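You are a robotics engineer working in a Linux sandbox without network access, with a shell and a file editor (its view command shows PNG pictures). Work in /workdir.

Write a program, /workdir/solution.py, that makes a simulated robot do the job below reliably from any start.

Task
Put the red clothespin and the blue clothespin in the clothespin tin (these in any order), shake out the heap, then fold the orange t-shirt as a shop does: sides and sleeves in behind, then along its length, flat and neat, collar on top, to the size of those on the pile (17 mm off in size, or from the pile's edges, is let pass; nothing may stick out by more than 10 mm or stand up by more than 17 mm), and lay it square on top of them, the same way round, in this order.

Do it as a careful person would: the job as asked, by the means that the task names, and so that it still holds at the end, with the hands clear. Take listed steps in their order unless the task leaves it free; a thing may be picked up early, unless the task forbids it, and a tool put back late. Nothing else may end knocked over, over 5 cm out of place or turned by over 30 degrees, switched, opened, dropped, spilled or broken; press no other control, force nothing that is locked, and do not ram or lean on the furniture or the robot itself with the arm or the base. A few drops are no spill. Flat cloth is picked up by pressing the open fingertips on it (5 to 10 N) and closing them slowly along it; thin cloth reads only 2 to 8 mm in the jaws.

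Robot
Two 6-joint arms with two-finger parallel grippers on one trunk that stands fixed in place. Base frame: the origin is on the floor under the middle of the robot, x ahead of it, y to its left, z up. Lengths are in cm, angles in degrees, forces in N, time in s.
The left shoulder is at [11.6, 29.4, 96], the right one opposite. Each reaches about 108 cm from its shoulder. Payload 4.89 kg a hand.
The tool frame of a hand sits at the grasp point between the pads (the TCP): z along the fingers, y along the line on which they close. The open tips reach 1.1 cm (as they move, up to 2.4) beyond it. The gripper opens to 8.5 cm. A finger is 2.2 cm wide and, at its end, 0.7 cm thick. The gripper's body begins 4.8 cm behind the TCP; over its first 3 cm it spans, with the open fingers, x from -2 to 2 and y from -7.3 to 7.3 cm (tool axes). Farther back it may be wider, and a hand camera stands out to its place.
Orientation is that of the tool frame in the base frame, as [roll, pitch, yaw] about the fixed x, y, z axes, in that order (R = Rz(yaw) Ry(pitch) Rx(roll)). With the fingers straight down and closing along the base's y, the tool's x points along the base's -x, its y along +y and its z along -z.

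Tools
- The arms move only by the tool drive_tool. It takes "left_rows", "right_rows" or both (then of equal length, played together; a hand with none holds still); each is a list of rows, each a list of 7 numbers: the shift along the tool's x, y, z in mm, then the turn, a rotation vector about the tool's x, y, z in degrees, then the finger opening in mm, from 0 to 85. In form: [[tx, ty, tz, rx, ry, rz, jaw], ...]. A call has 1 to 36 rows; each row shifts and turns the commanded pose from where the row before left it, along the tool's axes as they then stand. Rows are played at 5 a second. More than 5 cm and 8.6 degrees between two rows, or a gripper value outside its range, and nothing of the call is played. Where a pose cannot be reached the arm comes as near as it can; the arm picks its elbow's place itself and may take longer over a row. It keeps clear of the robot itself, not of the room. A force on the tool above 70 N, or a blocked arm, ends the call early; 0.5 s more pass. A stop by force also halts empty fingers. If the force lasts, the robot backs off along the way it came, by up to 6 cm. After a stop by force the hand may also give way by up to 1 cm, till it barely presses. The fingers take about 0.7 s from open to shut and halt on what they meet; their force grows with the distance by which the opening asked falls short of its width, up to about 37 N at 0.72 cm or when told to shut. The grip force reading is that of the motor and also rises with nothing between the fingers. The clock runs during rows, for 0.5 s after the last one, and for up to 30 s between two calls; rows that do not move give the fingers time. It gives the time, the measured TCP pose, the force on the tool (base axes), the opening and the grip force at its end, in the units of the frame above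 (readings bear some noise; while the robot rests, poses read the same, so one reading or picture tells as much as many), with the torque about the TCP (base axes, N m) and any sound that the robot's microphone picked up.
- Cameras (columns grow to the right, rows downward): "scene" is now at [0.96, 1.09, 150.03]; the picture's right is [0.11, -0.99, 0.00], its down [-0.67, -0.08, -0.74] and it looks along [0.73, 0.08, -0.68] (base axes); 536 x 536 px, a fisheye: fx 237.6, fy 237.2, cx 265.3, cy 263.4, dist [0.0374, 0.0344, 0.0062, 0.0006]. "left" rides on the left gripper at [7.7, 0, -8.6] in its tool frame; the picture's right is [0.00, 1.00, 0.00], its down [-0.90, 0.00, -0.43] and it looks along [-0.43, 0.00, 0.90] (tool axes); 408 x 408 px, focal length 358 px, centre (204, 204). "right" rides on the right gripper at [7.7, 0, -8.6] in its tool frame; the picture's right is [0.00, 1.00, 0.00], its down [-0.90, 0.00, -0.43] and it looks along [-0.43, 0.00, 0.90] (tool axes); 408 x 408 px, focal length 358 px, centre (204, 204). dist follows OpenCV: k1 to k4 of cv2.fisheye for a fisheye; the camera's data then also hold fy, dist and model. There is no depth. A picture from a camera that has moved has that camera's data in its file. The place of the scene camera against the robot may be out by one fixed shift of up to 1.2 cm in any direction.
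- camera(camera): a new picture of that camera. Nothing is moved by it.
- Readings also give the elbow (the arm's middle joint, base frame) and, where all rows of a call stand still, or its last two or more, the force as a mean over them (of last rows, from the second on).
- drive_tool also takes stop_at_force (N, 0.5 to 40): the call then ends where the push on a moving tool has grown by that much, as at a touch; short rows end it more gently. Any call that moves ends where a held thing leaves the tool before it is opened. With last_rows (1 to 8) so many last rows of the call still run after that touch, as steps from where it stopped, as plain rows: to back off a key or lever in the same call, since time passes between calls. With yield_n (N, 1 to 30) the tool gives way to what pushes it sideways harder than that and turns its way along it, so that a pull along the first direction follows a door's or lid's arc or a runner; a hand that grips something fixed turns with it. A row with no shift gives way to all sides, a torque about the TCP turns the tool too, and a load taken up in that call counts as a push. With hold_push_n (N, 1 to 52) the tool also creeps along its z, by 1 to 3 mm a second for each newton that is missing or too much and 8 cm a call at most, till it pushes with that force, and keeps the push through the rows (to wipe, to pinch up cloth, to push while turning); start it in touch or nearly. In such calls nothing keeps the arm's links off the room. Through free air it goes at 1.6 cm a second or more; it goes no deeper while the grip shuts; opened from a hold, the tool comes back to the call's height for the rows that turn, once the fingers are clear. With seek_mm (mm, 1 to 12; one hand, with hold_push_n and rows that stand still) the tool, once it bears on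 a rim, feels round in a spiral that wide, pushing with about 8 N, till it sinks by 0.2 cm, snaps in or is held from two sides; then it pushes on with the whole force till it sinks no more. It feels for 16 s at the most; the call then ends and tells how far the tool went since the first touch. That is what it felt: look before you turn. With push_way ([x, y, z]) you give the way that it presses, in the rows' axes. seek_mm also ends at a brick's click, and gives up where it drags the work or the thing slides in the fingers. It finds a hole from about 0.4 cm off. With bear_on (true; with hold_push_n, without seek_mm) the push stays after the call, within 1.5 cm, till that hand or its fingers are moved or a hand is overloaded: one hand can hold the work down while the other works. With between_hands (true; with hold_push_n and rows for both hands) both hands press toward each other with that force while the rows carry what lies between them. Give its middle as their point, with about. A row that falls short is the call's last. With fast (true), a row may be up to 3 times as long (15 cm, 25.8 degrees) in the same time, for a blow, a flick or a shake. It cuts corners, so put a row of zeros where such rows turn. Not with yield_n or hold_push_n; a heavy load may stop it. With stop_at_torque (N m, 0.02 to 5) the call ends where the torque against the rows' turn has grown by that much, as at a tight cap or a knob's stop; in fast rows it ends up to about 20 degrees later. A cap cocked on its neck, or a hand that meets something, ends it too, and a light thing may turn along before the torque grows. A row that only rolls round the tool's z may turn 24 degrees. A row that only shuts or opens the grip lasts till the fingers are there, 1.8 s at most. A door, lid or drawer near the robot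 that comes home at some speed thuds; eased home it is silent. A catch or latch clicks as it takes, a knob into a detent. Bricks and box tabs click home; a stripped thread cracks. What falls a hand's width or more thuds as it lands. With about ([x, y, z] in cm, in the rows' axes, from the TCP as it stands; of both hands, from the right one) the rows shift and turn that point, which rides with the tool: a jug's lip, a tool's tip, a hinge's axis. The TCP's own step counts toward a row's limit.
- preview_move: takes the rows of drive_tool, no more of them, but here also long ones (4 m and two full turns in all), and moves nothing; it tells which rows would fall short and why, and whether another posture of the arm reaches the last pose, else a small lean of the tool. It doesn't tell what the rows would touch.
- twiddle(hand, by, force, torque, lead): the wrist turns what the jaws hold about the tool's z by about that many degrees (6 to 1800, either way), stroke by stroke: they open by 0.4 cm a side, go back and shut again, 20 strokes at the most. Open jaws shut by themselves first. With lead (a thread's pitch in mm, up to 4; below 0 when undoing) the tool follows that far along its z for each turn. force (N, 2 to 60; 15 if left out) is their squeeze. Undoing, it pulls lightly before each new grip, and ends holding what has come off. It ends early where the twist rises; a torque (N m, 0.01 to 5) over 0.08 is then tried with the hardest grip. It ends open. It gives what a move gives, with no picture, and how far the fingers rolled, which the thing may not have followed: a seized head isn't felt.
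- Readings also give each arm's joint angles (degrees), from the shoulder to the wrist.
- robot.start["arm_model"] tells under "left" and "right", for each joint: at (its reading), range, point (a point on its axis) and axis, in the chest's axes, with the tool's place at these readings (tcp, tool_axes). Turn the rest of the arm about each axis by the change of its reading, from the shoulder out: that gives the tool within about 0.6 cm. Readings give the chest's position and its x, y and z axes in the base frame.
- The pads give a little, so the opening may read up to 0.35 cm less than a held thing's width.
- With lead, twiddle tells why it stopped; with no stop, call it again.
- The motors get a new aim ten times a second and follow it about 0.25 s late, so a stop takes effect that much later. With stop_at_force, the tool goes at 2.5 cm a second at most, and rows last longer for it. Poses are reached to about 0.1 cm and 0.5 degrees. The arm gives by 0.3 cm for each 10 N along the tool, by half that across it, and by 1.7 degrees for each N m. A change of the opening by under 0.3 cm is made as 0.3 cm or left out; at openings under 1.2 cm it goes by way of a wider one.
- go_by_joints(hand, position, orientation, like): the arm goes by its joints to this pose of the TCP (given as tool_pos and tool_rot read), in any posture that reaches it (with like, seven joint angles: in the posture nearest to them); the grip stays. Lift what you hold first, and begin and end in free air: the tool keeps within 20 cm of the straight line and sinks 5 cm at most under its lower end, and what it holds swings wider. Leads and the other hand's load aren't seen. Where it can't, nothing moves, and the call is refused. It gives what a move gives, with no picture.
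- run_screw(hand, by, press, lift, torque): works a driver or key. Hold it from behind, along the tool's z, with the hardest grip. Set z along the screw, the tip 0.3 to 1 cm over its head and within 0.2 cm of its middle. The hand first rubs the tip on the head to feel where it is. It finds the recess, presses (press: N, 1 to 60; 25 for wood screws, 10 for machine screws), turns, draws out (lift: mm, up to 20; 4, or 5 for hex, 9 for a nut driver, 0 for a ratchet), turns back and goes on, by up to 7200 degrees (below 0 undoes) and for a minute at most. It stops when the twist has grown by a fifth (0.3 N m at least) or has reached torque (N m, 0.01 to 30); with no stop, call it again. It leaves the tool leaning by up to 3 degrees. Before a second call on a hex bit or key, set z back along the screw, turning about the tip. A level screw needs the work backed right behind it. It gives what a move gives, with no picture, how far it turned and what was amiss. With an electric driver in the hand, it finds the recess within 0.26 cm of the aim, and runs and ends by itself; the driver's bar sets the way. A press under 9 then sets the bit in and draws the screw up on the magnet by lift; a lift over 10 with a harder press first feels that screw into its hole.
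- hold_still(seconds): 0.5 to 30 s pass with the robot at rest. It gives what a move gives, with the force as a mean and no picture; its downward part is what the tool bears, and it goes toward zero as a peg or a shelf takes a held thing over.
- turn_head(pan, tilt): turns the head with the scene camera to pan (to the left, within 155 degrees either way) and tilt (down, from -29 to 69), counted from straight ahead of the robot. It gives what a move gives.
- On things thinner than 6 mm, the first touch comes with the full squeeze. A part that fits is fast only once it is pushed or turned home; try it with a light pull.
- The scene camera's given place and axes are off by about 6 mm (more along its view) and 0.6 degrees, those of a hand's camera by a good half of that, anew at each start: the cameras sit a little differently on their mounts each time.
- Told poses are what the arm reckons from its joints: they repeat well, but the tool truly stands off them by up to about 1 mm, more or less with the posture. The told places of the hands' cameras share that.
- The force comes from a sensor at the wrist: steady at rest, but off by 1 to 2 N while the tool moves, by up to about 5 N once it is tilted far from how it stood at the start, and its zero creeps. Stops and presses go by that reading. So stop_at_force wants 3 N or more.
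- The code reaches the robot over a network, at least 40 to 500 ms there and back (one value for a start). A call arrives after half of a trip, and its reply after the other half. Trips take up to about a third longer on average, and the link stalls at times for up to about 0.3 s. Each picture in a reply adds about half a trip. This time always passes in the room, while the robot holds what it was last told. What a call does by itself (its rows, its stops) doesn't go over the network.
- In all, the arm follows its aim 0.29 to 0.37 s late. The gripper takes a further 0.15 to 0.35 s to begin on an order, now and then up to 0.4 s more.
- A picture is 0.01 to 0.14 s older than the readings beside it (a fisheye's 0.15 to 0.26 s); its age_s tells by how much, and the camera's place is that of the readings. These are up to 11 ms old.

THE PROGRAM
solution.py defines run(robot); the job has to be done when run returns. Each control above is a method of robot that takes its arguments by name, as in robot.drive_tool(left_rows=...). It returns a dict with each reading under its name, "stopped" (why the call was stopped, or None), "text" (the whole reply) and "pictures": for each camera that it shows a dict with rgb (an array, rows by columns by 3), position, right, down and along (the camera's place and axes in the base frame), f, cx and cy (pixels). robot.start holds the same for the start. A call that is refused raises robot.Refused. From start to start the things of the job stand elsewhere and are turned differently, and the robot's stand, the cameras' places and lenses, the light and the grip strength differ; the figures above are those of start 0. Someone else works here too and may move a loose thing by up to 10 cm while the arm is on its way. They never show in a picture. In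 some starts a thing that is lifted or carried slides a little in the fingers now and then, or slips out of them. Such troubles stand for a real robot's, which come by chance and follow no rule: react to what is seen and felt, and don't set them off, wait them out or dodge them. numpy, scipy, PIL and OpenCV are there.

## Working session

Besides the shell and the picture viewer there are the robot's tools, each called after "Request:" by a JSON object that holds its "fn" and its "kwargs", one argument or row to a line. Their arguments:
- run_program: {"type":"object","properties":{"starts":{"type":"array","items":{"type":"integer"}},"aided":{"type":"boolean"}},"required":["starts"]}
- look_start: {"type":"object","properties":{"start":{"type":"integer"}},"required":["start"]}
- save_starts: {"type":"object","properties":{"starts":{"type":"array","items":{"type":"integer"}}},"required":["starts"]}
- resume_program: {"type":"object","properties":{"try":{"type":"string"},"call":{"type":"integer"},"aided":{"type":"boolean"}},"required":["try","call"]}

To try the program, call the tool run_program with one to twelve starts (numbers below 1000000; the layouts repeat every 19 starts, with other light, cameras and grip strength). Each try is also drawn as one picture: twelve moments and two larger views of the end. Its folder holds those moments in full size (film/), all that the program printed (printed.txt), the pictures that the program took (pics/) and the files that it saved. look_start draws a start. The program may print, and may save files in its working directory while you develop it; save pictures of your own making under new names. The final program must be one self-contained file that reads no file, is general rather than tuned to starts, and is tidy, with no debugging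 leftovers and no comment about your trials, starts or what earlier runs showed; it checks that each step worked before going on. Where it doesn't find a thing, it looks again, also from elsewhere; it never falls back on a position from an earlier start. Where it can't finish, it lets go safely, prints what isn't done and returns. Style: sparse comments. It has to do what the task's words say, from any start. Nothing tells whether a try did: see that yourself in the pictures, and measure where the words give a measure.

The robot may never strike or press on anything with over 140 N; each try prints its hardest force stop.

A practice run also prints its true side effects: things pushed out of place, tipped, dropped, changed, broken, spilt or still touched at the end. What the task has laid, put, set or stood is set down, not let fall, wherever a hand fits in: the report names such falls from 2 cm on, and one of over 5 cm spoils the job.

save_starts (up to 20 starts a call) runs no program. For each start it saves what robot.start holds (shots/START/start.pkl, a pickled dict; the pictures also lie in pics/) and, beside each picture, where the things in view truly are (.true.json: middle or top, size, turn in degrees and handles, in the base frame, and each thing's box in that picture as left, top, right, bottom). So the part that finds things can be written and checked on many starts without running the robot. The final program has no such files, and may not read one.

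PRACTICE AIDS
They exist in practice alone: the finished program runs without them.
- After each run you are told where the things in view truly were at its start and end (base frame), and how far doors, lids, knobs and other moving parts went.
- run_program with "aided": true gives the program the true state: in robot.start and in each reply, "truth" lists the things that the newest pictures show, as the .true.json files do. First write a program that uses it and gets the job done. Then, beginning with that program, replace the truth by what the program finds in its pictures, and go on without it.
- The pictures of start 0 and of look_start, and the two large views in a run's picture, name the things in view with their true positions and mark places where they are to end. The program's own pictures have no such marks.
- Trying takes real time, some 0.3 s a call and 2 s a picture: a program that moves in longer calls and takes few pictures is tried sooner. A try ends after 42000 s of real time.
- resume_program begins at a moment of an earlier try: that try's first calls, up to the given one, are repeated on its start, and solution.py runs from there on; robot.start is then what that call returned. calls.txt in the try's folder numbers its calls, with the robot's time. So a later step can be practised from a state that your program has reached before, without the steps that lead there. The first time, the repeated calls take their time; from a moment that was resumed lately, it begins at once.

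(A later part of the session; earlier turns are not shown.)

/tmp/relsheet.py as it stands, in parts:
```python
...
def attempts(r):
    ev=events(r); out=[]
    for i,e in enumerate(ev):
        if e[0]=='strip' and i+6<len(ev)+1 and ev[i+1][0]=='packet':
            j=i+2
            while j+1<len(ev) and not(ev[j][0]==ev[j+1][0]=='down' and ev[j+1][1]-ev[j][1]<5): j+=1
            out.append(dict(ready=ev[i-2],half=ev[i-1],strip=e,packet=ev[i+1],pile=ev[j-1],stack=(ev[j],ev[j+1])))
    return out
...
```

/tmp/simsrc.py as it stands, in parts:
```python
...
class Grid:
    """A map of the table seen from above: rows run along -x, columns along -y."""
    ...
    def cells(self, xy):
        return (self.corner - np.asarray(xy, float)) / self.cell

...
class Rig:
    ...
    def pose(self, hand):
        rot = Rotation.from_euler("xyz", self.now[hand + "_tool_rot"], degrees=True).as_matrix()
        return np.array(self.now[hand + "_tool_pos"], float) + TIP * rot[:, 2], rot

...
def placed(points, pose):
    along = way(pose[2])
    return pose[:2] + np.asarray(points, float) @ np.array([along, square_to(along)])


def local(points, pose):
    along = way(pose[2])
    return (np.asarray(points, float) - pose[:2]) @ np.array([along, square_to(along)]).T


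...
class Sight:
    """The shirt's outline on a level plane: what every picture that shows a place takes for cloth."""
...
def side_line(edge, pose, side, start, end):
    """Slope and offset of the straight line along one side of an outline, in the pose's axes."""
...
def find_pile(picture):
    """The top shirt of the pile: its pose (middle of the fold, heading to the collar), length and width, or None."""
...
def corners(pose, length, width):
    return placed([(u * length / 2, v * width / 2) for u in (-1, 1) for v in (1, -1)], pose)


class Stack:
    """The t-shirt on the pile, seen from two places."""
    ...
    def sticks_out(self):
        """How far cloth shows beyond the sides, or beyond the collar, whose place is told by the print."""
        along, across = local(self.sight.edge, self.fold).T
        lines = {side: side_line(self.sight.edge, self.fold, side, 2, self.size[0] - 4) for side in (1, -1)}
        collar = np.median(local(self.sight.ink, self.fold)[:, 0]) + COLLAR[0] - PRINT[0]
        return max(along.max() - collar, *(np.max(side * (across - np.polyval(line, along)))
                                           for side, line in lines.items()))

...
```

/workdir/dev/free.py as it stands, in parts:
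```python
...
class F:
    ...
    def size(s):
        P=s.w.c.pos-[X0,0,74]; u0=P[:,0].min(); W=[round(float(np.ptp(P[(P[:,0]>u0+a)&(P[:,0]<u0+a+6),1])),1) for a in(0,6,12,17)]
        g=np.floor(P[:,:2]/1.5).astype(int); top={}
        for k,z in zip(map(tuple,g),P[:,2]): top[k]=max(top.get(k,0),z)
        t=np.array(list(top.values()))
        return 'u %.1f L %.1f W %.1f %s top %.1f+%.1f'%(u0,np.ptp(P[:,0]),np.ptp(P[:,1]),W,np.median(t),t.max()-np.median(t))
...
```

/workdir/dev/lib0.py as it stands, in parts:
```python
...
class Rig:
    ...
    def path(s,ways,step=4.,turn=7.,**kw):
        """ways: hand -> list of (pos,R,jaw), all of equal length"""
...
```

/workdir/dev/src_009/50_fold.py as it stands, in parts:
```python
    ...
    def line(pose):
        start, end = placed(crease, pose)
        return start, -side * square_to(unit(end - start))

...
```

```bash
cd /workdir/runs; python3 /tmp/relcuff.py; cat /tmp/relsheet.py; cat /tmp/rels.py
```

```text
59 442 span 28.8 grip [31.8 23.4] [66.4 20.2] dt 45
62 328 span 32.3 grip [31.4 23.5] [61.  16.2] dt 35
64 433 span 31.7 grip [32.4 23. ] [66.6 24.6] dt 35
65 350 span 31.4 grip [32.5 22.9] [71.  28.2] dt 36
65 772 span 30.6 grip [31.6 23.4] [63.4 20.2] dt 40
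57 446 span 31.7 grip [32.1 23.7] [67.2 27.6] dt 33
61 280 span 29.3 grip [30.7 22.9] [98.6 20.2] dt 34
56 401 span 31.8 grip [32.4 23.2] [66.6 22.6] dt 37
58 280 span 27.2 grip [30.8 23.2] [61.8 17.8] dt 34
59 866 span 31.5 grip [31.2 23.7] [69.  26.6] dt 40
63 264 span 29.8 grip [30.6 22.6] [67.4 23.4] dt 38
65 1298 span 29.6 grip [30.7 23.4] [62. 17.] dt 42
66 839 span 30.3 grip [31.8 22.4] [67.6 22.4] dt 34
60 1030 span 29.3 grip [31.  23.3] [62.8 19. ] dt 31
import sys; sys.path.insert(0,'/tmp'); from rels import *
def attempts(r):
    ev=events(r); out=[]
    for i,e in enumerate(ev):
        if e[0]=='strip' and i+6<len(ev)+1 and ev[i+1][0]=='packet':
            j=i+2
            while j+1<len(ev) and not(ev[j][0]==ev[j+1][0]=='down' and ev[j+1][1]-ev[j][1]<5): j+=1
            out.append(dict(ready=ev[i-2],half=ev[i-1],strip=e,packet=ev[i+1],pile=ev[j-1],stack=(ev[j],ev[j+1])))
    return out
def top(p,box,h,cell=.17):
    g=Grid(box,cell); return np.ascontiguousarray(np.clip(g.view(p,h)[0]*1.15,0,255).astype(np.uint8)[...,::-1])
def merged(ps,box,h,cell):
    g=Grid(box,cell); (a,sa),(b,sb)=[g.view(p,h) for p in ps]; w=np.where(sa&sb,.5,sa*1.)[...,None]; return np.ascontiguousarray(np.clip((a*w+b*(1-w))*1.15,0,255).astype(np.uint8)[...,::-1])
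if __name__=='__main__':
  rows=[]
  for k in map(int,sys.argv[2:]):
    r=Run(sys.argv[1]+'_start%d'%k)
    for n,a in enumerate(attempts(r)):
        ims=[merged(pair(r,a['ready']),(56,104,-16,38),.3,.2),merged(pair(r,a['half']),(56,104,-16,38),.3,.2),merged(pair(r,a['strip']),(68,100,-16,38),.5,.2),merged(pair(r,a['packet']),(68,100,4,38),.9,.1334)]
        f=find_pile(r.pic('right',a['pile'][2])); p0=np.r_[placed((f[1]/2,0),f[0]),f[0][2]]; box=(p0[0]-16,p0[0]+16,p0[1]-15,p0[1]+15); im=top(r.pic('right',a['stack'][0][2]),box,6,.1334); g=Grid(box,.1334)
        cv2.polylines(im,[np.round(g.cells(corners(p0,22.9,18.9)[[0,1,3,2]])[:,::-1]).astype(np.int32)],1,(255,255,0),1); ims.append(im)
        ims=[np.pad(i,((0,241-len(i)),(0,0),(0,0))) for i in ims]; row=np.hstack(ims); cv2.putText(row,'%d.%d'%(k,n),(2,16),0,.6,(0,255,255),2); rows.append(row)
  w=min(x.shape[1] for x in rows); cv2.imwrite('/tmp/o.png',np.vstack([x[:,:w] for x in rows]))
# event list of a rel run
import sys; sys.path.insert(0,'/tmp'); from relm import *
def events(r):
    L={int(os.path.basename(f)[:3]):i for i,f in enumerate(r.f['left'])}; R={int(os.path.basename(f)[:3]):i for i,f in enumerate(r.f['right'])}
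    allf=sorted(os.path.basename(f) for f in glob.glob(r.d+'/pics/*.json') if not os.path.basename(f).startswith('000')); T=[float(l.split()[1]) for l in open(r.d+'/calls.txt') if 'camera' in l]
    t={int(f[:3]):x for f,x in zip(allf,T)}; ev=[]
    for n in sorted(R)[4:]:
        z=json.load(open(r.f['right'][R[n]]))['position'][2]-74
        m=max(x for x in t if x<n)
        if m in L and L[m]>=4 and t[n]-t[m]<1.5: ev.append(('survey' if z>50 else 'strip' if z>44.5 else 'packet',t[n],(L[m],R[n]),z))
        else: ev.append(('down',t[n],R[n],z))
    return ev
def pair(r,e): return [r.pic('left',e[2][0]),r.pic('right',e[2][1])]
if __name__=='__main__':
    for k in map(int,sys.argv[1:]):
        print(k,' '.join('%s%.0f'%({'survey':'.','strip':'STRIP','packet':'PACK','down':'d'}[e[0]],e[1]) for e in events(Run('013_start%d'%k))))
```

View /tmp/o.png

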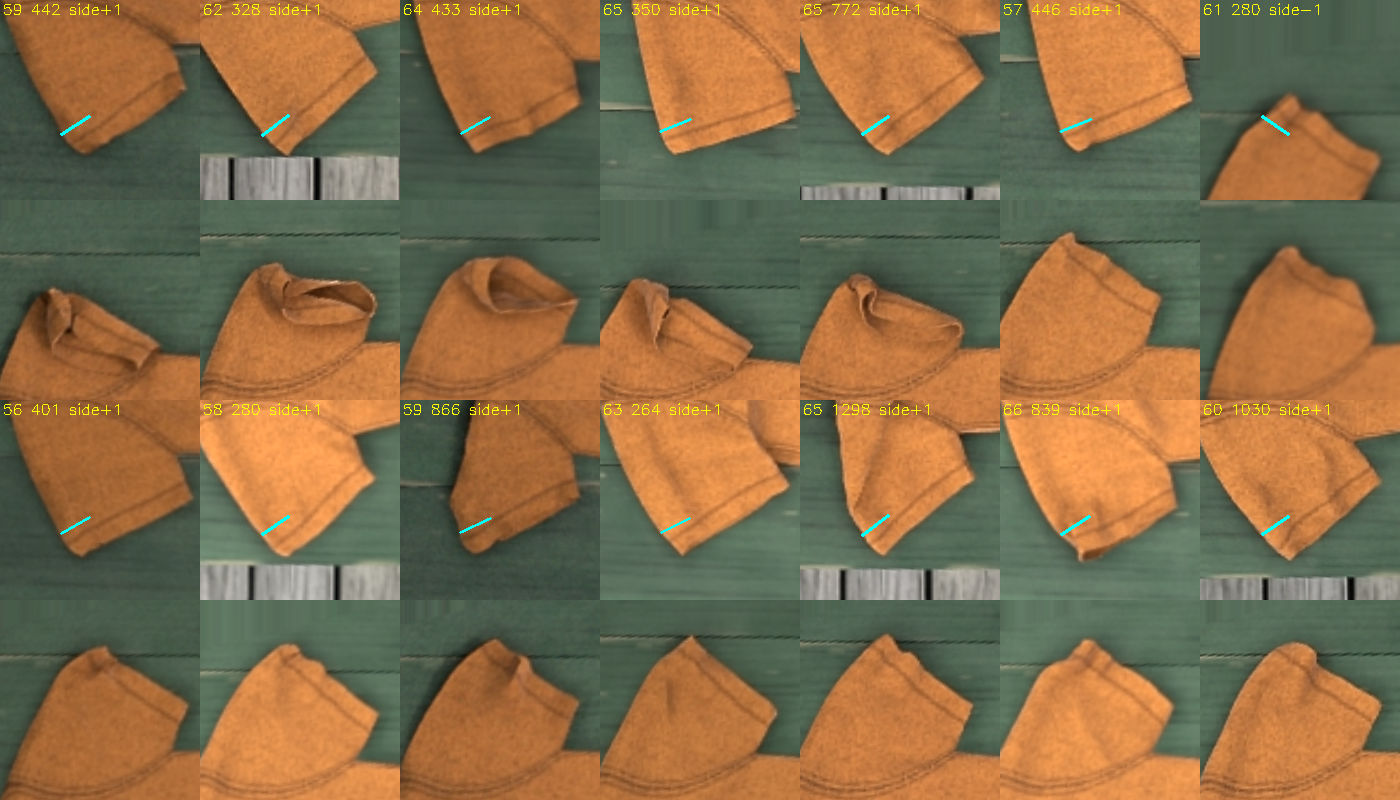

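```bash
cd /workdir/runs; cat > /tmp/out2.py <<'E'
import sys; sys.path.insert(0,'/tmp'); from relsheet import *
ims=[]
for k,n in ((62,0),(57,1)):
    r=Run('013_start%d'%k); a=attempts(r)[n]
    f=find_pile(r.pic('right',a['pile'][2])); pile=np.r_[placed((f[1]/2,0),f[0]),f[0][2]]
    ps=[r.pic('right',e[2]) for e in a['stack']]
    box=(pile[0]-15,pile[0]+15,pile[1]-14,pile[1]+14); g=Grid(box,.06)
    both_=Sight(ps,6.3)
    for p in ps:
        im=top(p,box,6.3,.06); s=Sight([p],6.3)
        for e,c in ((s.edge,(255,255,0)),(both_.edge,(255,0,255))):
            for q in np.round(g.cells(e)[:,::-1]).astype(int): cv2.circle(im,tuple(map(int,q)),1,c,-1)
        cv2.line(im,(5,8),(5+int(1/.06),8),(0,255,255),3); ims.append(im); print(p.place-[pile[0],pile[1],74])
cv2.imwrite('/tmp/o.png',np.vstack([np.hstack(ims[:2]),np.hstack(ims[2:])]))
E
python3 /tmp/out2.py
```

```text
[-11.05176024   3.86001957  41.03648515]
[-11.10166386  -4.19991727  41.12608268]
[-10.71792161   3.60596984  41.51524803]
[-10.61802475  -4.30437684  41.47498392]
```

View /tmp/o.png

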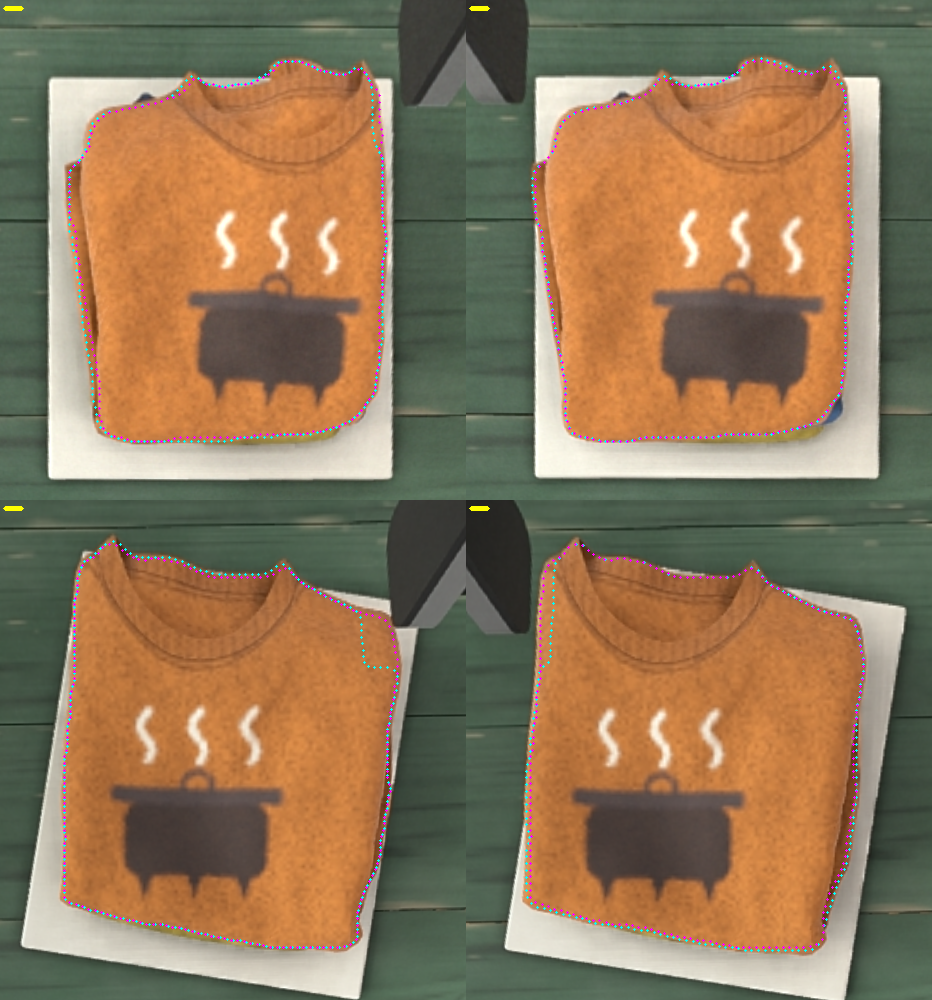

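```bash
cd /workdir/runs; cat /tmp/relnum.py; cat > /tmp/out3.py <<'E'
import sys; sys.path.insert(0,'/tmp'); from relsheet import *
np.set_printoptions(suppress=True,linewidth=200)
for k in range(55,67):
    r=Run('013_start%d'%k)
    for n,a in enumerate(attempts(r)):
        f=find_pile(r.pic('right',a['pile'][2])); pile=np.r_[placed((f[1]/2,0),f[0]),f[0][2]]
        q=[r.pic('right',e[2]) for e in a['stack']]; sol.look_down=lambda *a: q.pop(0); sol.show=lambda *a: 0
        class H: truth={}
        st=Stack(H,pile); ink=local(st.sight.ink,st.fold)
        sl=[side_line(st.sight.edge,st.fold,s,2,st.size[0]-4) for s in (1,-1)]
        mis=[np.abs(local(corners(st.pose,*st.size),pile-(0,0,b))-corners(np.zeros(3),22.9,18.9)).max() for b in (0,1)]
        print(k,n,'size',st.size.round(1),'ink',np.median(ink,0).round(1),'slopes',np.degrees([x[0] for x in sl]).round(1),'turn %.1f'%(st.pose[2]-pile[2]),'off',local(st.pose[:2],pile).round(1),'miss',np.round(mis,1),'out %.1f'%st.sticks_out(),flush=True)
E
python3 /tmp/out3.py
```

```text
import sys; sys.path.insert(0,'/tmp'); from relsheet import *
np.set_printoptions(suppress=True,linewidth=200)
def lines(edge,pose,marks,half=3): 
    a,c=local(edge,pose).T
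    return np.array([[np.median(c[(abs(a-m)<half)&(s*c>3)]) if ((abs(a-m)<half)&(s*c>3)).any() else np.nan for m in marks] for s in(-1,1)])
for k in map(int,sys.argv[2:]):
    r=Run(sys.argv[1]+'_start%d'%k)
    for n,a in enumerate(attempts(r)):
        s0=Sight(pair(r,a['ready'])); p0=s0.refined(FLAT+[1,0,2]); p0=s0.refined(p0); W=18.85; marks=np.array([0,40.]); widths=W-TAPER
        angle=p0[2]+np.clip(92-p0[2],-8,8); x,y=placed((30,0),p0); goal=np.r_[(max(STRIP_X,x+2),y+np.clip(FLAT[1]-.5-p0[1],-2,2))-30*way(angle),angle]
        cuff,hem=(corner_near(s0,p0,*on_side(pr,-1)) for pr in((CUFF,(.1,1)),(HEM,(-1,1))))
        s1=Sight(pair(r,a['half'])); p1=s1.refined(goal); e=np.polyval(side_line(s1.edge,p1,-1,4,37),marks); eg=np.polyval(side_line(s1.edge,goal,-1,4,37),marks)
        cuff2,hem2=(corner_near(s1,p1,*on_side(pr,1)) for pr in((CUFF,(.1,1)),(HEM,(-1,1))))
        s2=Sight(pair(r,a['strip']),.5); st,sl,sw=squared(s2.edge,p1[2]); L=lines(s2.edge,st,[4,14,22,30,36],2)
        s3=Sight(pair(r,a['packet']),.9); pk,pl,pw=squared(s3.edge,st[2])
        f=find_pile(r.pic('right',a['pile'][2])); pile=np.r_[placed((f[1]/2,0),f[0]),f[0][2]]
        q=[r.pic('right',e_[2]) for e_ in a['stack']]; sol.look_down=lambda *a: q.pop(0); sol.show=lambda *a:0
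        class H: truth={}
        S=Stack(H,pile); ee=local(S.sight.edge,pile); L2=lines(S.sight.edge,pile,[-8,-3,2,6],1.5)
        with contextlib.redirect_stdout(io.StringIO()): hp=hump(S.pictures,S.sight,PILE_HEIGHT+np.arange(1,6,.15))
        print('%d.%d'%(k,n),'drag %.1f'%(placed((30,0),goal)[0]-x),'cuff',(cuff-on_side(CUFF,-1)).round(1),'hem',(hem-on_side(HEM,-1)).round(1),'| pose-goal',local(placed([(0,0),(40,0)],p1),goal)[:,1].round(1),'edge(goal)',(eg+widths/2).round(1),'far',(e+widths/2).round(1),'| cuff2',(cuff2-CUFF).round(1),'hem2',(hem2-HEM).round(1))
        print('      strip %.1f x %.1f'%(sl,sw),'w',(L[1]-L[0]).round(1),'pack %.1f x %.1f turn %+.1f'%(pl,pw,pk[2]-st[2]),'| stack',S.size.round(1),'w',(L2[1]-L2[0]).round(1),'mid',L2.mean(0).round(1),'off',local(S.pose[:2],pile).round(1),'turn %+.1f hump %.1f pile %.0f'%(S.pose[2]-pile[2],hp,pile[2]),flush=True)
55 0 size [22.5 18.7] ink [ 7.2 -1.3] slopes [ 0.9 -0.8] turn 0.8 off [-0.3  0.2] miss [0.7 0.8] out 0.2
56 0 size [23.4 19. ] ink [7.4 0.3] slopes [ 4.  -3.7] turn -1.0 off [-0.1  0.2] miss [0.5 0.3] out 0.2
57 0 size [23.2 21.6] ink [ 6.7 -0.3] slopes [ 9.3 -8. ] turn 2.7 off [-0.6  0.7] miss [2.6 2.8] out 0.3
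57 1 size [24.1 19.8] ink [6.9 1.6] slopes [ 1.6 -0.3] turn 2.4 off [0.4 0.4] miss [1.4 1.6] out 0.3
58 0 size [22.2 19. ] ink [ 6.3 -0.1] slopes [ 2.8 -3.3] turn -1.8 off [-0.6 -0.1] miss [1.2 1. ] out 0.2
59 0 size [23.2 20.7] ink [6.7 0.5] slopes [ 5.8 -5.9] turn -1.2 off [ 0.1 -0. ] miss [1.2 1. ] out 0.1
59 1 size [22.4 19.3] ink [ 6.3 -0.1] slopes [ 4.6 -4.6] turn -3.3 off [-0.5  0.1] miss [1.3 1.1] out 0.2
60 0 size [23.1 20.9] ink [5.8 1.4] slopes [ 6.  -6.9] turn -4.2 off [-0.6 -0.5] miss [2.3 2.1] out 0.7
60 1 size [22.6 18.5] ink [ 6.3 -0.1] slopes [ 2.6 -1.9] turn 0.5 off [-0.6  0. ] miss [0.8 1. ] out 0.2
61 0 size [23.3 18.4] ink [ 6.9 -0.7] slopes [ 2.5 -1.6] turn -1.5 off [0.3 0.1] miss [0.8 0.6] out 0.2
62 0 size [23.  19.1] ink [ 6.4 -2.2] slopes [ 4.7 -4.8] turn 1.7 off [0.2 0.2] miss [0.6 0.8] out 0.3
63 0 size [22.7 19.4] ink [5.9 0.1] slopes [ 4.3 -4.3] turn 1.8 off [-0.3  0.7] miss [1.3 1.5] out 0.2
64 0 size [22.4 19.5] ink [5.3 0.2] slopes [ 5.5 -5.5] turn 1.2 off [-0.6  0.5] miss [1.  1.2] out 0.2
65 0 size [22.5 20. ] ink [ 6.1 -0. ] slopes [ 3.8 -4.2] turn -4.9 off [-0.4  0. ] miss [1.5 1.3] out 0.1
65 1 size [22.6 17. ] ink [ 6.5 -2.1] slopes [ 1.5 -1.4] turn -3.8 off [-0.1 -0.1] miss [1.8 1.6] out 0.1
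65 2 size [23.1 18.7] ink [6.9 0.4] slopes [ 2.6 -2.7] turn -1.8 off [-0.1  0.3] miss [0.8 0.5] out 0.1
66 0 size [22.5 18.3] ink [7. 0.] slopes [ 0.5 -0.7] turn -2.6 off [-0.2 -0.2] miss [1.  0.8] out 0.2
66 1 size [23.  18.5] ink [ 7.2 -1. ] slopes [ 2.7 -2.6] turn -0.8 off [-0.1 -0.2] miss [0.5 0.4] out 0.2
```

```bash
cd /workdir/runs; grep -h "^PILE" 012_start4[3-9]/log.txt 2>/dev/null | cut -c1-260 | head -12; grep -h "^STACK" 01[12]_start*/log.txt | cut -c1-420 | head -40
```

```text
PILE [ 86.9 -39. ] -1.3 21.9 18.1 {'name': 'folded blue t-shirt', 'centre': [87.1, -39.0, 77.9], 'size': [18.9, 22.9, 2.1], 'yaw': -92.0, 'tilt': 0, 'foot_top_z': [76.9, 79.0]}
PILE [ 87.02 -29.91] 8.5 21.8 18.0 {'name': 'folded blue t-shirt', 'centre': [87.2, -29.9, 77.9], 'size': [18.9, 22.9, 2.1], 'yaw': -83.0, 'tilt': 0, 'foot_top_z': [76.9, 79.0]}
PILE [ 89.46 -34.78] 29.0 21.9 18.1 {'name': 'folded blue t-shirt', 'centre': [89.5, -34.5, 77.9], 'size': [18.9, 22.9, 2.1], 'yaw': -62.0, 'tilt': 0, 'foot_top_z': [76.9, 79.0]}
PILE [ 89.46 -34.76] 28.8 21.9 18.1 {'name': 'folded blue t-shirt', 'centre': [89.5, -34.5, 77.9], 'size': [18.9, 22.9, 2.1], 'yaw': -62.0, 'tilt': 0, 'foot_top_z': [76.9, 79.0]}
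PILE [ 82.41 -17.58] 16.0 21.9 18.1 {'name': 'folded blue t-shirt', 'centre': [82.5, -17.4, 77.9], 'size': [18.9, 22.9, 2.1], 'yaw': -75.0, 'tilt': 0, 'foot_top_z': [76.9, 79.0]}
PILE [ 82.39 -17.59] 15.9 21.9 18.1 {'name': 'folded blue t-shirt', 'centre': [82.5, -17.4, 77.9], 'size': [18.9, 22.9, 2.1], 'yaw': -75.0, 'tilt': 0, 'foot_top_z': [76.9, 79.0]}
PILE [ 90.11 -35.15] 30.4 21.9 18.1 {'name': 'folded blue t-shirt', 'centre': [90.1, -34.9, 77.9], 'size': [18.9, 22.9, 2.1], 'yaw': -60.0, 'tilt': 0, 'foot_top_z': [76.9, 79.0]}
PILE [ 90.12 -35.19] 30.6 21.9 18.1 {'name': 'folded blue t-shirt', 'centre': [90.1, -34.9, 77.9], 'size': [18.9, 22.9, 2.1], 'yaw': -60.0, 'tilt': 0, 'foot_top_z': [76.9, 79.0]}
PILE [ 90.11 -35.21] 30.6 21.9 18.1 {'name': 'folded blue t-shirt', 'centre': [90.1, -34.9, 77.9], 'size': [18.9, 22.9, 2.1], 'yaw': -60.0, 'tilt': 0, 'foot_top_z': [76.9, 79.0]}
PILE [ 90.14 -35.19] 30.6 22.0 18.1 {'name': 'folded blue t-shirt', 'centre': [90.1, -34.9, 77.9], 'size': [18.9, 22.9, 2.1], 'yaw': -60.0, 'tilt': 0, 'foot_top_z': [76.9, 79.0]}
PILE [ 90.13 -35.19] 30.7 21.9 18.1 {'name': 'folded blue t-shirt', 'centre': [90.1, -34.9, 77.9], 'size': [18.9, 22.9, 2.1], 'yaw': -60.0, 'tilt': 0, 'foot_top_z': [76.9, 79.0]}
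PILE [ 90.16 -35.19] 30.8 22.0 18.0 {'name': 'folded blue t-shirt', 'centre': [90.1, -34.9, 77.9], 'size': [18.9, 22.9, 2.1], 'yaw': -60.0, 'tilt': 0, 'foot_top_z': [76.9, 79.0]}
STACK [22.5 18.9] [22.6 18.8] [-0.2 -0.6] 0.1 [[-0.2, -0.6], [-0.1, -0.7], [-0.2, -0.5], [-0.2, -0.6]] out 0.2 hump 1.0 {'name': 'orange t-shirt', 'centre': [81.4, -18.1, 80.4], 'corners': [[73.8, -28.3, 81.2], [93.9, -25.0, 80.2], [89.0, -6.9, 81.1], [69.3, -12.8, 80.8]], 'top_z': 82.3, 'own_corners': [[88.6, -13.1, 80.2], [92.6, -18.4, 79.5], [82.1, -14.6, 79.7], [83.7, -20.9, 80.3]], 'lies_open': 0.28, 'neck': [92
STACK [22.6 18.9] [22.6 18.8] [-0.1 -0.6] -0.2 [[-0.1, -0.5], [-0.2, -0.6], [-0.1, -0.6], [-0.1, -0.7]] out 0.2 hump 1.1 {'name': 'orange t-shirt', 'centre': [81.4, -18.1, 80.3], 'corners': [[73.8, -28.3, 81.2], [93.9, -25.0, 80.2], [89.1, -6.9, 80.9], [69.3, -12.8, 80.8]], 'top_z': 82.2, 'own_corners': [[88.7, -12.9, 79.9], [92.7, -18.5, 79.5], [82.1, -14.5, 79.6], [83.8, -20.9, 80.3]], 'lies_open': 0.28, 'neck': [9
STACK [22.6 18.8] [22.7 18.8] [0.2 0. ] -0.8 [[0.4, 0.2], [0.1, 0.2], [0.3, -0.1], [0.0, -0.1]] out 0.2 hump 1.0 {'name': 'orange t-shirt', 'centre': [76.2, -17.1, 80.4], 'corners': [[66.0, -25.2, 80.5], [87.3, -26.3, 80.7], [86.1, -8.1, 80.9], [66.7, -8.9, 80.2]], 'top_z': 82.6, 'own_corners': [[84.5, -15.2, 79.4], [86.3, -22.1, 79.5], [79.1, -15.5, 80.0], [77.7, -21.1, 81.6]], 'lies_open': 0.27, 'neck': [87.6, -17.
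STACK [22.7 18.7] [22.7 18.8] [ 0.2 -0. ] -0.9 [[0.4, 0.1], [0.1, 0.2], [0.4, -0.2], [0.1, -0.1]] out 0.2 hump 1.0 {'name': 'orange t-shirt', 'centre': [76.2, -17.1, 80.3], 'corners': [[66.0, -25.2, 80.5], [87.4, -26.3, 80.6], [86.1, -8.1, 80.8], [66.7, -8.9, 80.2]], 'top_z': 82.5, 'own_corners': [[84.5, -15.2, 79.5], [86.3, -22.1, 79.5], [79.0, -15.5, 80.0], [77.8, -21.1, 81.2]], 'lies_open': 0.28, 'neck': [87.6, -1
STACK [22.6 18.8] [22.7 18.8] [ 0.2 -0. ] 0.4 [[0.2, -0.1], [0.3, -0.1], [0.1, 0.1], [0.2, 0.0]] out 0.2 hump 1.0 {'name': 'orange t-shirt', 'centre': [76.2, -17.1, 80.3], 'corners': [[66.0, -25.3, 80.3], [87.4, -26.3, 80.6], [86.1, -8.0, 80.6], [66.7, -8.8, 80.2]], 'top_z': 82.2, 'own_corners': [[84.5, -15.2, 79.5], [86.3, -22.1, 79.5], [79.1, -15.5, 80.0], [77.8, -21.1, 81.2]], 'lies_open': 0.28, 'neck': [87.6, -17
STACK [23.  18.8] [22.7 18.8] [ 0.4 -0.1] 0.3 [[0.2, -0.1], [0.3, -0.1], [0.5, -0.0], [0.6, 0.0]] out 0.1 hump 1.2 {'name': 'orange t-shirt', 'centre': [77.7, -17.6, 80.5], 'corners': [[68.8, -25.7, 81.3], [89.5, -25.5, 80.5], [86.5, -7.2, 79.2], [66.7, -10.0, 80.9]], 'top_z': 82.5, 'own_corners': [[84.7, -15.2, 80.0], [88.2, -23.6, 79.8], [78.1, -14.9, 79.8], [82.9, -19.9, 81.0]], 'lies_open': 0.27, 'neck': [89.1, -
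STACK [23.1 18.8] [22.7 18.8] [ 0.5 -0.1] 0.6 [[0.2, -0.2], [0.4, -0.2], [0.6, -0.0], [0.8, 0.0]] out 0.2 hump 1.1 {'name': 'orange t-shirt', 'centre': [77.7, -17.6, 80.4], 'corners': [[68.8, -25.7, 81.4], [89.7, -25.4, 80.4], [86.5, -7.2, 79.1], [66.7, -10.1, 81.0]], 'top_z': 82.5, 'own_corners': [[84.8, -15.2, 79.9], [88.3, -23.6, 79.7], [78.1, -14.9, 79.8], [82.9, -20.0, 80.6]], 'lies_open': 0.27, 'neck': [89.3, -
STACK [21.  17.9] [22.8 19.1] [-0.4 -0.3] 3.8 [[-0.1, -1.6], [1.1, -0.4], [-1.9, -0.2], [-0.8, 1.0]] out 0.2 hump 0.5 {'name': 'orange t-shirt', 'centre': [81.5, -17.0, 80.3], 'corners': [[90.3, -28.0, 79.7], [92.7, -10.0, 80.8], [72.6, -7.7, 81.0], [70.4, -23.7, 80.1]], 'top_z': 82.2, 'own_corners': [[91.0, -15.4, 80.3], [91.8, -21.9, 79.5], [85.0, -13.6, 80.4], [83.6, -22.8, 81.1]], 'lies_open': 0.27, 'neck': [92.2
STACK [21.2 18. ] [22.8 19.1] [-0.4 -0.3] 3.6 [[-0.1, -1.5], [1.0, -0.4], [-1.8, -0.2], [-0.7, 0.9]] out 0.1 hump 0.4 {'name': 'orange t-shirt', 'centre': [81.5, -17.0, 80.3], 'corners': [[90.3, -28.2, 79.7], [92.7, -10.0, 80.8], [72.6, -7.7, 81.0], [70.5, -23.7, 80.1]], 'top_z': 82.2, 'own_corners': [[91.0, -15.4, 80.2], [91.7, -21.9, 79.5], [85.0, -13.6, 80.2], [83.7, -22.8, 80.8]], 'lies_open': 0.27, 'neck': [92.3
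STACK [21.7 17.8] [22.3 18.6] [-0.1 -0. ] 1.7 [[-0.0, -0.8], [0.5, 0.1], [-0.7, -0.1], [-0.2, 0.7]] out 0.1 hump 1.0 {'name': 'orange t-shirt', 'centre': [75.3, -17.6, 80.3], 'corners': [[68.4, -28.8, 80.4], [87.3, -23.0, 81.6], [82.7, -6.4, 80.9], [63.5, -12.6, 80.4]], 'top_z': 82.6, 'own_corners': [[83.9, -12.9, 80.3], [84.3, -16.0, 80.2], [76.3, -12.6, 79.8], [78.6, -20.9, 80.2]], 'lies_open': 0.26, 'neck': [85.2,
STACK [21.7 17.8] [22.3 18.6] [-0.1 -0.1] 1.9 [[-0.1, -0.8], [0.5, -0.0], [-0.7, -0.1], [-0.1, 0.7]] out 0.1 hump 0.9 {'name': 'orange t-shirt', 'centre': [75.3, -17.6, 80.3], 'corners': [[68.4, -28.8, 80.4], [87.4, -23.0, 81.4], [82.7, -6.4, 80.9], [63.5, -12.6, 80.4]], 'top_z': 82.2, 'own_corners': [[83.9, -12.8, 80.0], [84.5, -16.0, 79.8], [76.3, -12.6, 79.8], [78.6, -20.9, 80.2]], 'lies_open': 0.26, 'neck': [85.2
STACK [21.8 17.1] [22.3 18.7] [-0.3 -0.2] 2.8 [[-0.4, -1.5], [0.4, 0.1], [-1.0, -0.4], [-0.2, 1.2]] out 0.3 hump 1.2 {'name': 'orange t-shirt', 'centre': [74.9, -17.4, 80.5], 'corners': [[66.0, -26.2, 80.3], [86.2, -24.4, 80.9], [84.7, -8.2, 80.5], [64.4, -10.6, 80.4]], 'top_z': 82.7, 'own_corners': [[84.2, -14.2, 80.5], [83.7, -17.8, 79.5], [77.1, -12.0, 79.8], [78.8, -21.1, 81.3]], 'lies_open': 0.24, 'neck': [85.4,
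STACK [21.9 17.2] [22.3 18.7] [-0.2 -0.1] 2.8 [[-0.4, -1.4], [0.4, 0.1], [-0.9, -0.4], [-0.1, 1.2]] out 0.3 hump 0.9 {'name': 'orange t-shirt', 'centre': [75.0, -17.4, 80.3], 'corners': [[66.1, -26.3, 80.4], [86.3, -24.4, 80.6], [84.7, -8.2, 80.1], [64.4, -10.5, 80.4]], 'top_z': 82.3, 'own_corners': [[84.3, -14.2, 80.2], [83.7, -17.8, 79.4], [77.0, -12.0, 79.9], [78.9, -21.1, 80.9]], 'lies_open': 0.25, 'neck': [85.5,
STACK [22.2 18.6] [22.7 19. ] [-0.4  0.3] -1.4 [[0.1, 0.4], [-0.3, 0.7], [-0.4, -0.2], [-0.9, 0.2]] out 0.3 hump 0.9 {'name': 'orange t-shirt', 'centre': [80.9, -16.8, 80.4], 'corners': [[90.4, -27.4, 79.8], [92.5, -9.0, 79.8], [72.0, -7.5, 80.7], [70.0, -23.6, 80.1]], 'top_z': 82.4, 'own_corners': [[90.1, -15.2, 79.8], [89.6, -21.3, 80.0], [84.5, -14.5, 80.1], [84.2, -20.6, 80.4]], 'lies_open': 0.28, 'neck': [91.9, 
STACK [22.2 18.7] [22.7 19. ] [-0.4  0.3] -1.1 [[0.0, 0.4], [-0.3, 0.6], [-0.5, -0.0], [-0.8, 0.2]] out 0.3 hump 0.9 {'name': 'orange t-shirt', 'centre': [80.9, -16.8, 80.3], 'corners': [[90.5, -27.4, 79.9], [92.5, -8.8, 79.7], [72.0, -7.5, 80.7], [70.1, -23.6, 80.1]], 'top_z': 82.4, 'own_corners': [[90.3, -15.3, 79.4], [89.6, -21.5, 79.8], [84.6, -14.6, 80.1], [84.2, -20.6, 80.3]], 'lies_open': 0.28, 'neck': [92.1, 
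STACK [22.4 18.8] [22.7 19. ] [-0.4  0.3] -0.8 [[-0.0, 0.4], [-0.3, 0.6], [-0.4, 0.1], [-0.7, 0.2]] out 0.2 hump 1.0 {'name': 'orange t-shirt', 'centre': [80.9, -16.8, 80.3], 'corners': [[90.5, -27.3, 79.9], [92.5, -8.7, 79.6], [72.1, -7.5, 80.6], [70.1, -23.6, 80.1]], 'top_z': 82.0, 'own_corners': [[90.3, -15.3, 79.4], [89.6, -21.4, 79.8], [84.6, -14.6, 80.1], [84.2, -20.6, 80.3]], 'lies_open': 0.28, 'neck': [92.1, 
STACK [22.5 18.6] [22.8 18.9] [-0.4  0.4] 3.5 [[-0.8, -0.5], [0.3, -0.1], [-1.1, 0.9], [-0.0, 1.3]] out 0.2 hump 1.1 {'name': 'orange t-shirt', 'centre': [80.6, -17.1, 80.4], 'corners': [[72.3, -26.7, 80.8], [92.9, -24.3, 79.4], [90.8, -7.0, 79.3], [69.5, -10.3, 80.6]], 'top_z': 82.3, 'own_corners': [[88.3, -12.6, 79.2], [89.7, -20.3, 79.1], [84.5, -11.8, 81.1], [83.3, -20.1, 81.4]], 'lies_open': 0.28, 'neck': [92.0,
STACK [22.7 18.6] [22.8 18.9] [-0.3  0.4] 3.7 [[-0.8, -0.5], [0.4, -0.2], [-1.0, 0.9], [0.2, 1.2]] out 0.2 hump 0.7 {'name': 'orange t-shirt', 'centre': [80.7, -17.1, 80.3], 'corners': [[72.4, -26.7, 80.9], [92.9, -24.3, 79.4], [90.8, -7.0, 79.3], [69.5, -10.3, 80.5]], 'top_z': 82.2, 'own_corners': [[88.4, -12.5, 79.2], [89.9, -20.3, 79.1], [84.5, -11.8, 80.9], [83.3, -20.0, 81.2]], 'lies_open': 0.28, 'neck': [92.1, 
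STACK [22.8 18.5] [22.6 18.8] [-0.1 -0.3] 1.1 [[-0.3, -0.6], [0.0, -0.3], [-0.2, -0.2], [0.2, 0.1]] out 0.4 hump 0.8 {'name': 'orange t-shirt', 'centre': [81.6, -18.1, 80.2], 'corners': [[74.7, -28.9, 79.5], [94.4, -23.6, 79.5], [87.9, -6.0, 80.0], [69.6, -13.7, 80.5]], 'top_z': 81.9, 'own_corners': [[90.3, -14.2, 80.3], [90.8, -17.0, 80.0], [84.4, -15.7, 79.9], [85.2, -21.7, 80.3]], 'lies_open': 0.27, 'neck': [91.8,
STACK [23.1 18.9] [22.6 18.8] [0.  0.1] 0.7 [[-0.3, -0.0], [-0.1, -0.0], [0.1, 0.3], [0.4, 0.3]] out 0.2 hump 0.9 {'name': 'orange t-shirt', 'centre': [81.3, -16.5, 80.2], 'corners': [[89.9, -28.4, 79.5], [93.2, -10.3, 80.7], [74.0, -6.1, 80.7], [69.4, -22.9, 80.3]], 'top_z': 82.0, 'own_corners': [[92.2, -13.4, 79.5], [89.5, -19.2, 79.9], [86.0, -13.2, 80.2], [82.1, -20.7, 80.3]], 'lies_open': 0.28, 'neck': [92.1, -2
STACK [23.5 19.2] [22.8 19. ] [-0.2  0.1] 2.2 [[-1.0, -0.2], [-0.3, -0.4], [-0.2, 0.7], [0.5, 0.5]] out 0.1 hump 1.2 {'name': 'orange t-shirt', 'centre': [74.2, -17.7, 80.2], 'corners': [[67.9, -29.0, 81.3], [88.0, -23.4, 79.9], [81.3, -5.1, 79.1], [62.1, -12.2, 80.3]], 'top_z': 82.1, 'own_corners': [[80.4, -14.0, 79.3], [83.1, -18.6, 80.0], [77.4, -13.2, 80.5], [79.5, -20.1, 80.3]], 'lies_open': 0.3, 'neck': [85.4, 
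STACK [23.6 21.1] [22.5 18.7] [0.6 0.2] 1.1 [[-0.1, 1.3], [0.3, -1.2], [1.0, 1.7], [1.4, -0.8]] out 0.2 hump 0.9 {'name': 'orange t-shirt', 'centre': [74.8, -17.2, 80.1], 'corners': [[68.0, -28.5, 80.8], [87.4, -23.1, 79.5], [81.8, -4.6, 79.2], [62.9, -11.2, 80.7]], 'top_z': 82.4, 'own_corners': [[83.4, -11.1, 79.1], [84.6, -23.2, 79.1], [78.6, -14.6, 79.4], [80.3, -18.8, 80.0]], 'lies_open': 0.31, 'neck': [85.0, -11
STACK [23.8 19.9] [22.6 18.9] [0.4 0.3] 2.7 [[-0.6, 0.2], [0.3, -0.7], [0.5, 1.3], [1.4, 0.4]] out 0.2 hump 1.6 {'name': 'orange t-shirt', 'centre': [81.5, -17.8, 80.5], 'corners': [[73.8, -28.1, 80.5], [94.0, -24.5, 79.6], [88.9, -5.3, 79.3], [70.7, -11.3, 80.8]], 'top_z': 82.8, 'own_corners': [[88.9, -14.7, 79.5], [89.1, -20.2, 79.4], [83.6, -15.4, 81.0], [88.8, -15.8, 81.4]], 'lies_open': 0.29, 'neck': [93.1, -16.
STACK [22.7 18. ] [22.6 18.9] [-0.   0.2] 1.4 [[-0.3, -0.6], [0.2, 0.4], [-0.2, 0.0], [0.2, 0.9]] out 0.2 hump 1.0 {'name': 'orange t-shirt', 'centre': [76.7, -17.2, 80.3], 'corners': [[66.9, -25.8, 80.0], [87.1, -25.9, 79.7], [87.6, -8.3, 79.9], [67.5, -8.4, 80.4]], 'top_z': 82.3, 'own_corners': [[86.6, -15.1, 80.0], [85.6, -18.2, 80.1], [79.2, -14.6, 79.8], [78.9, -21.2, 80.8]], 'lies_open': 0.26, 'neck': [87.6, -1
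```

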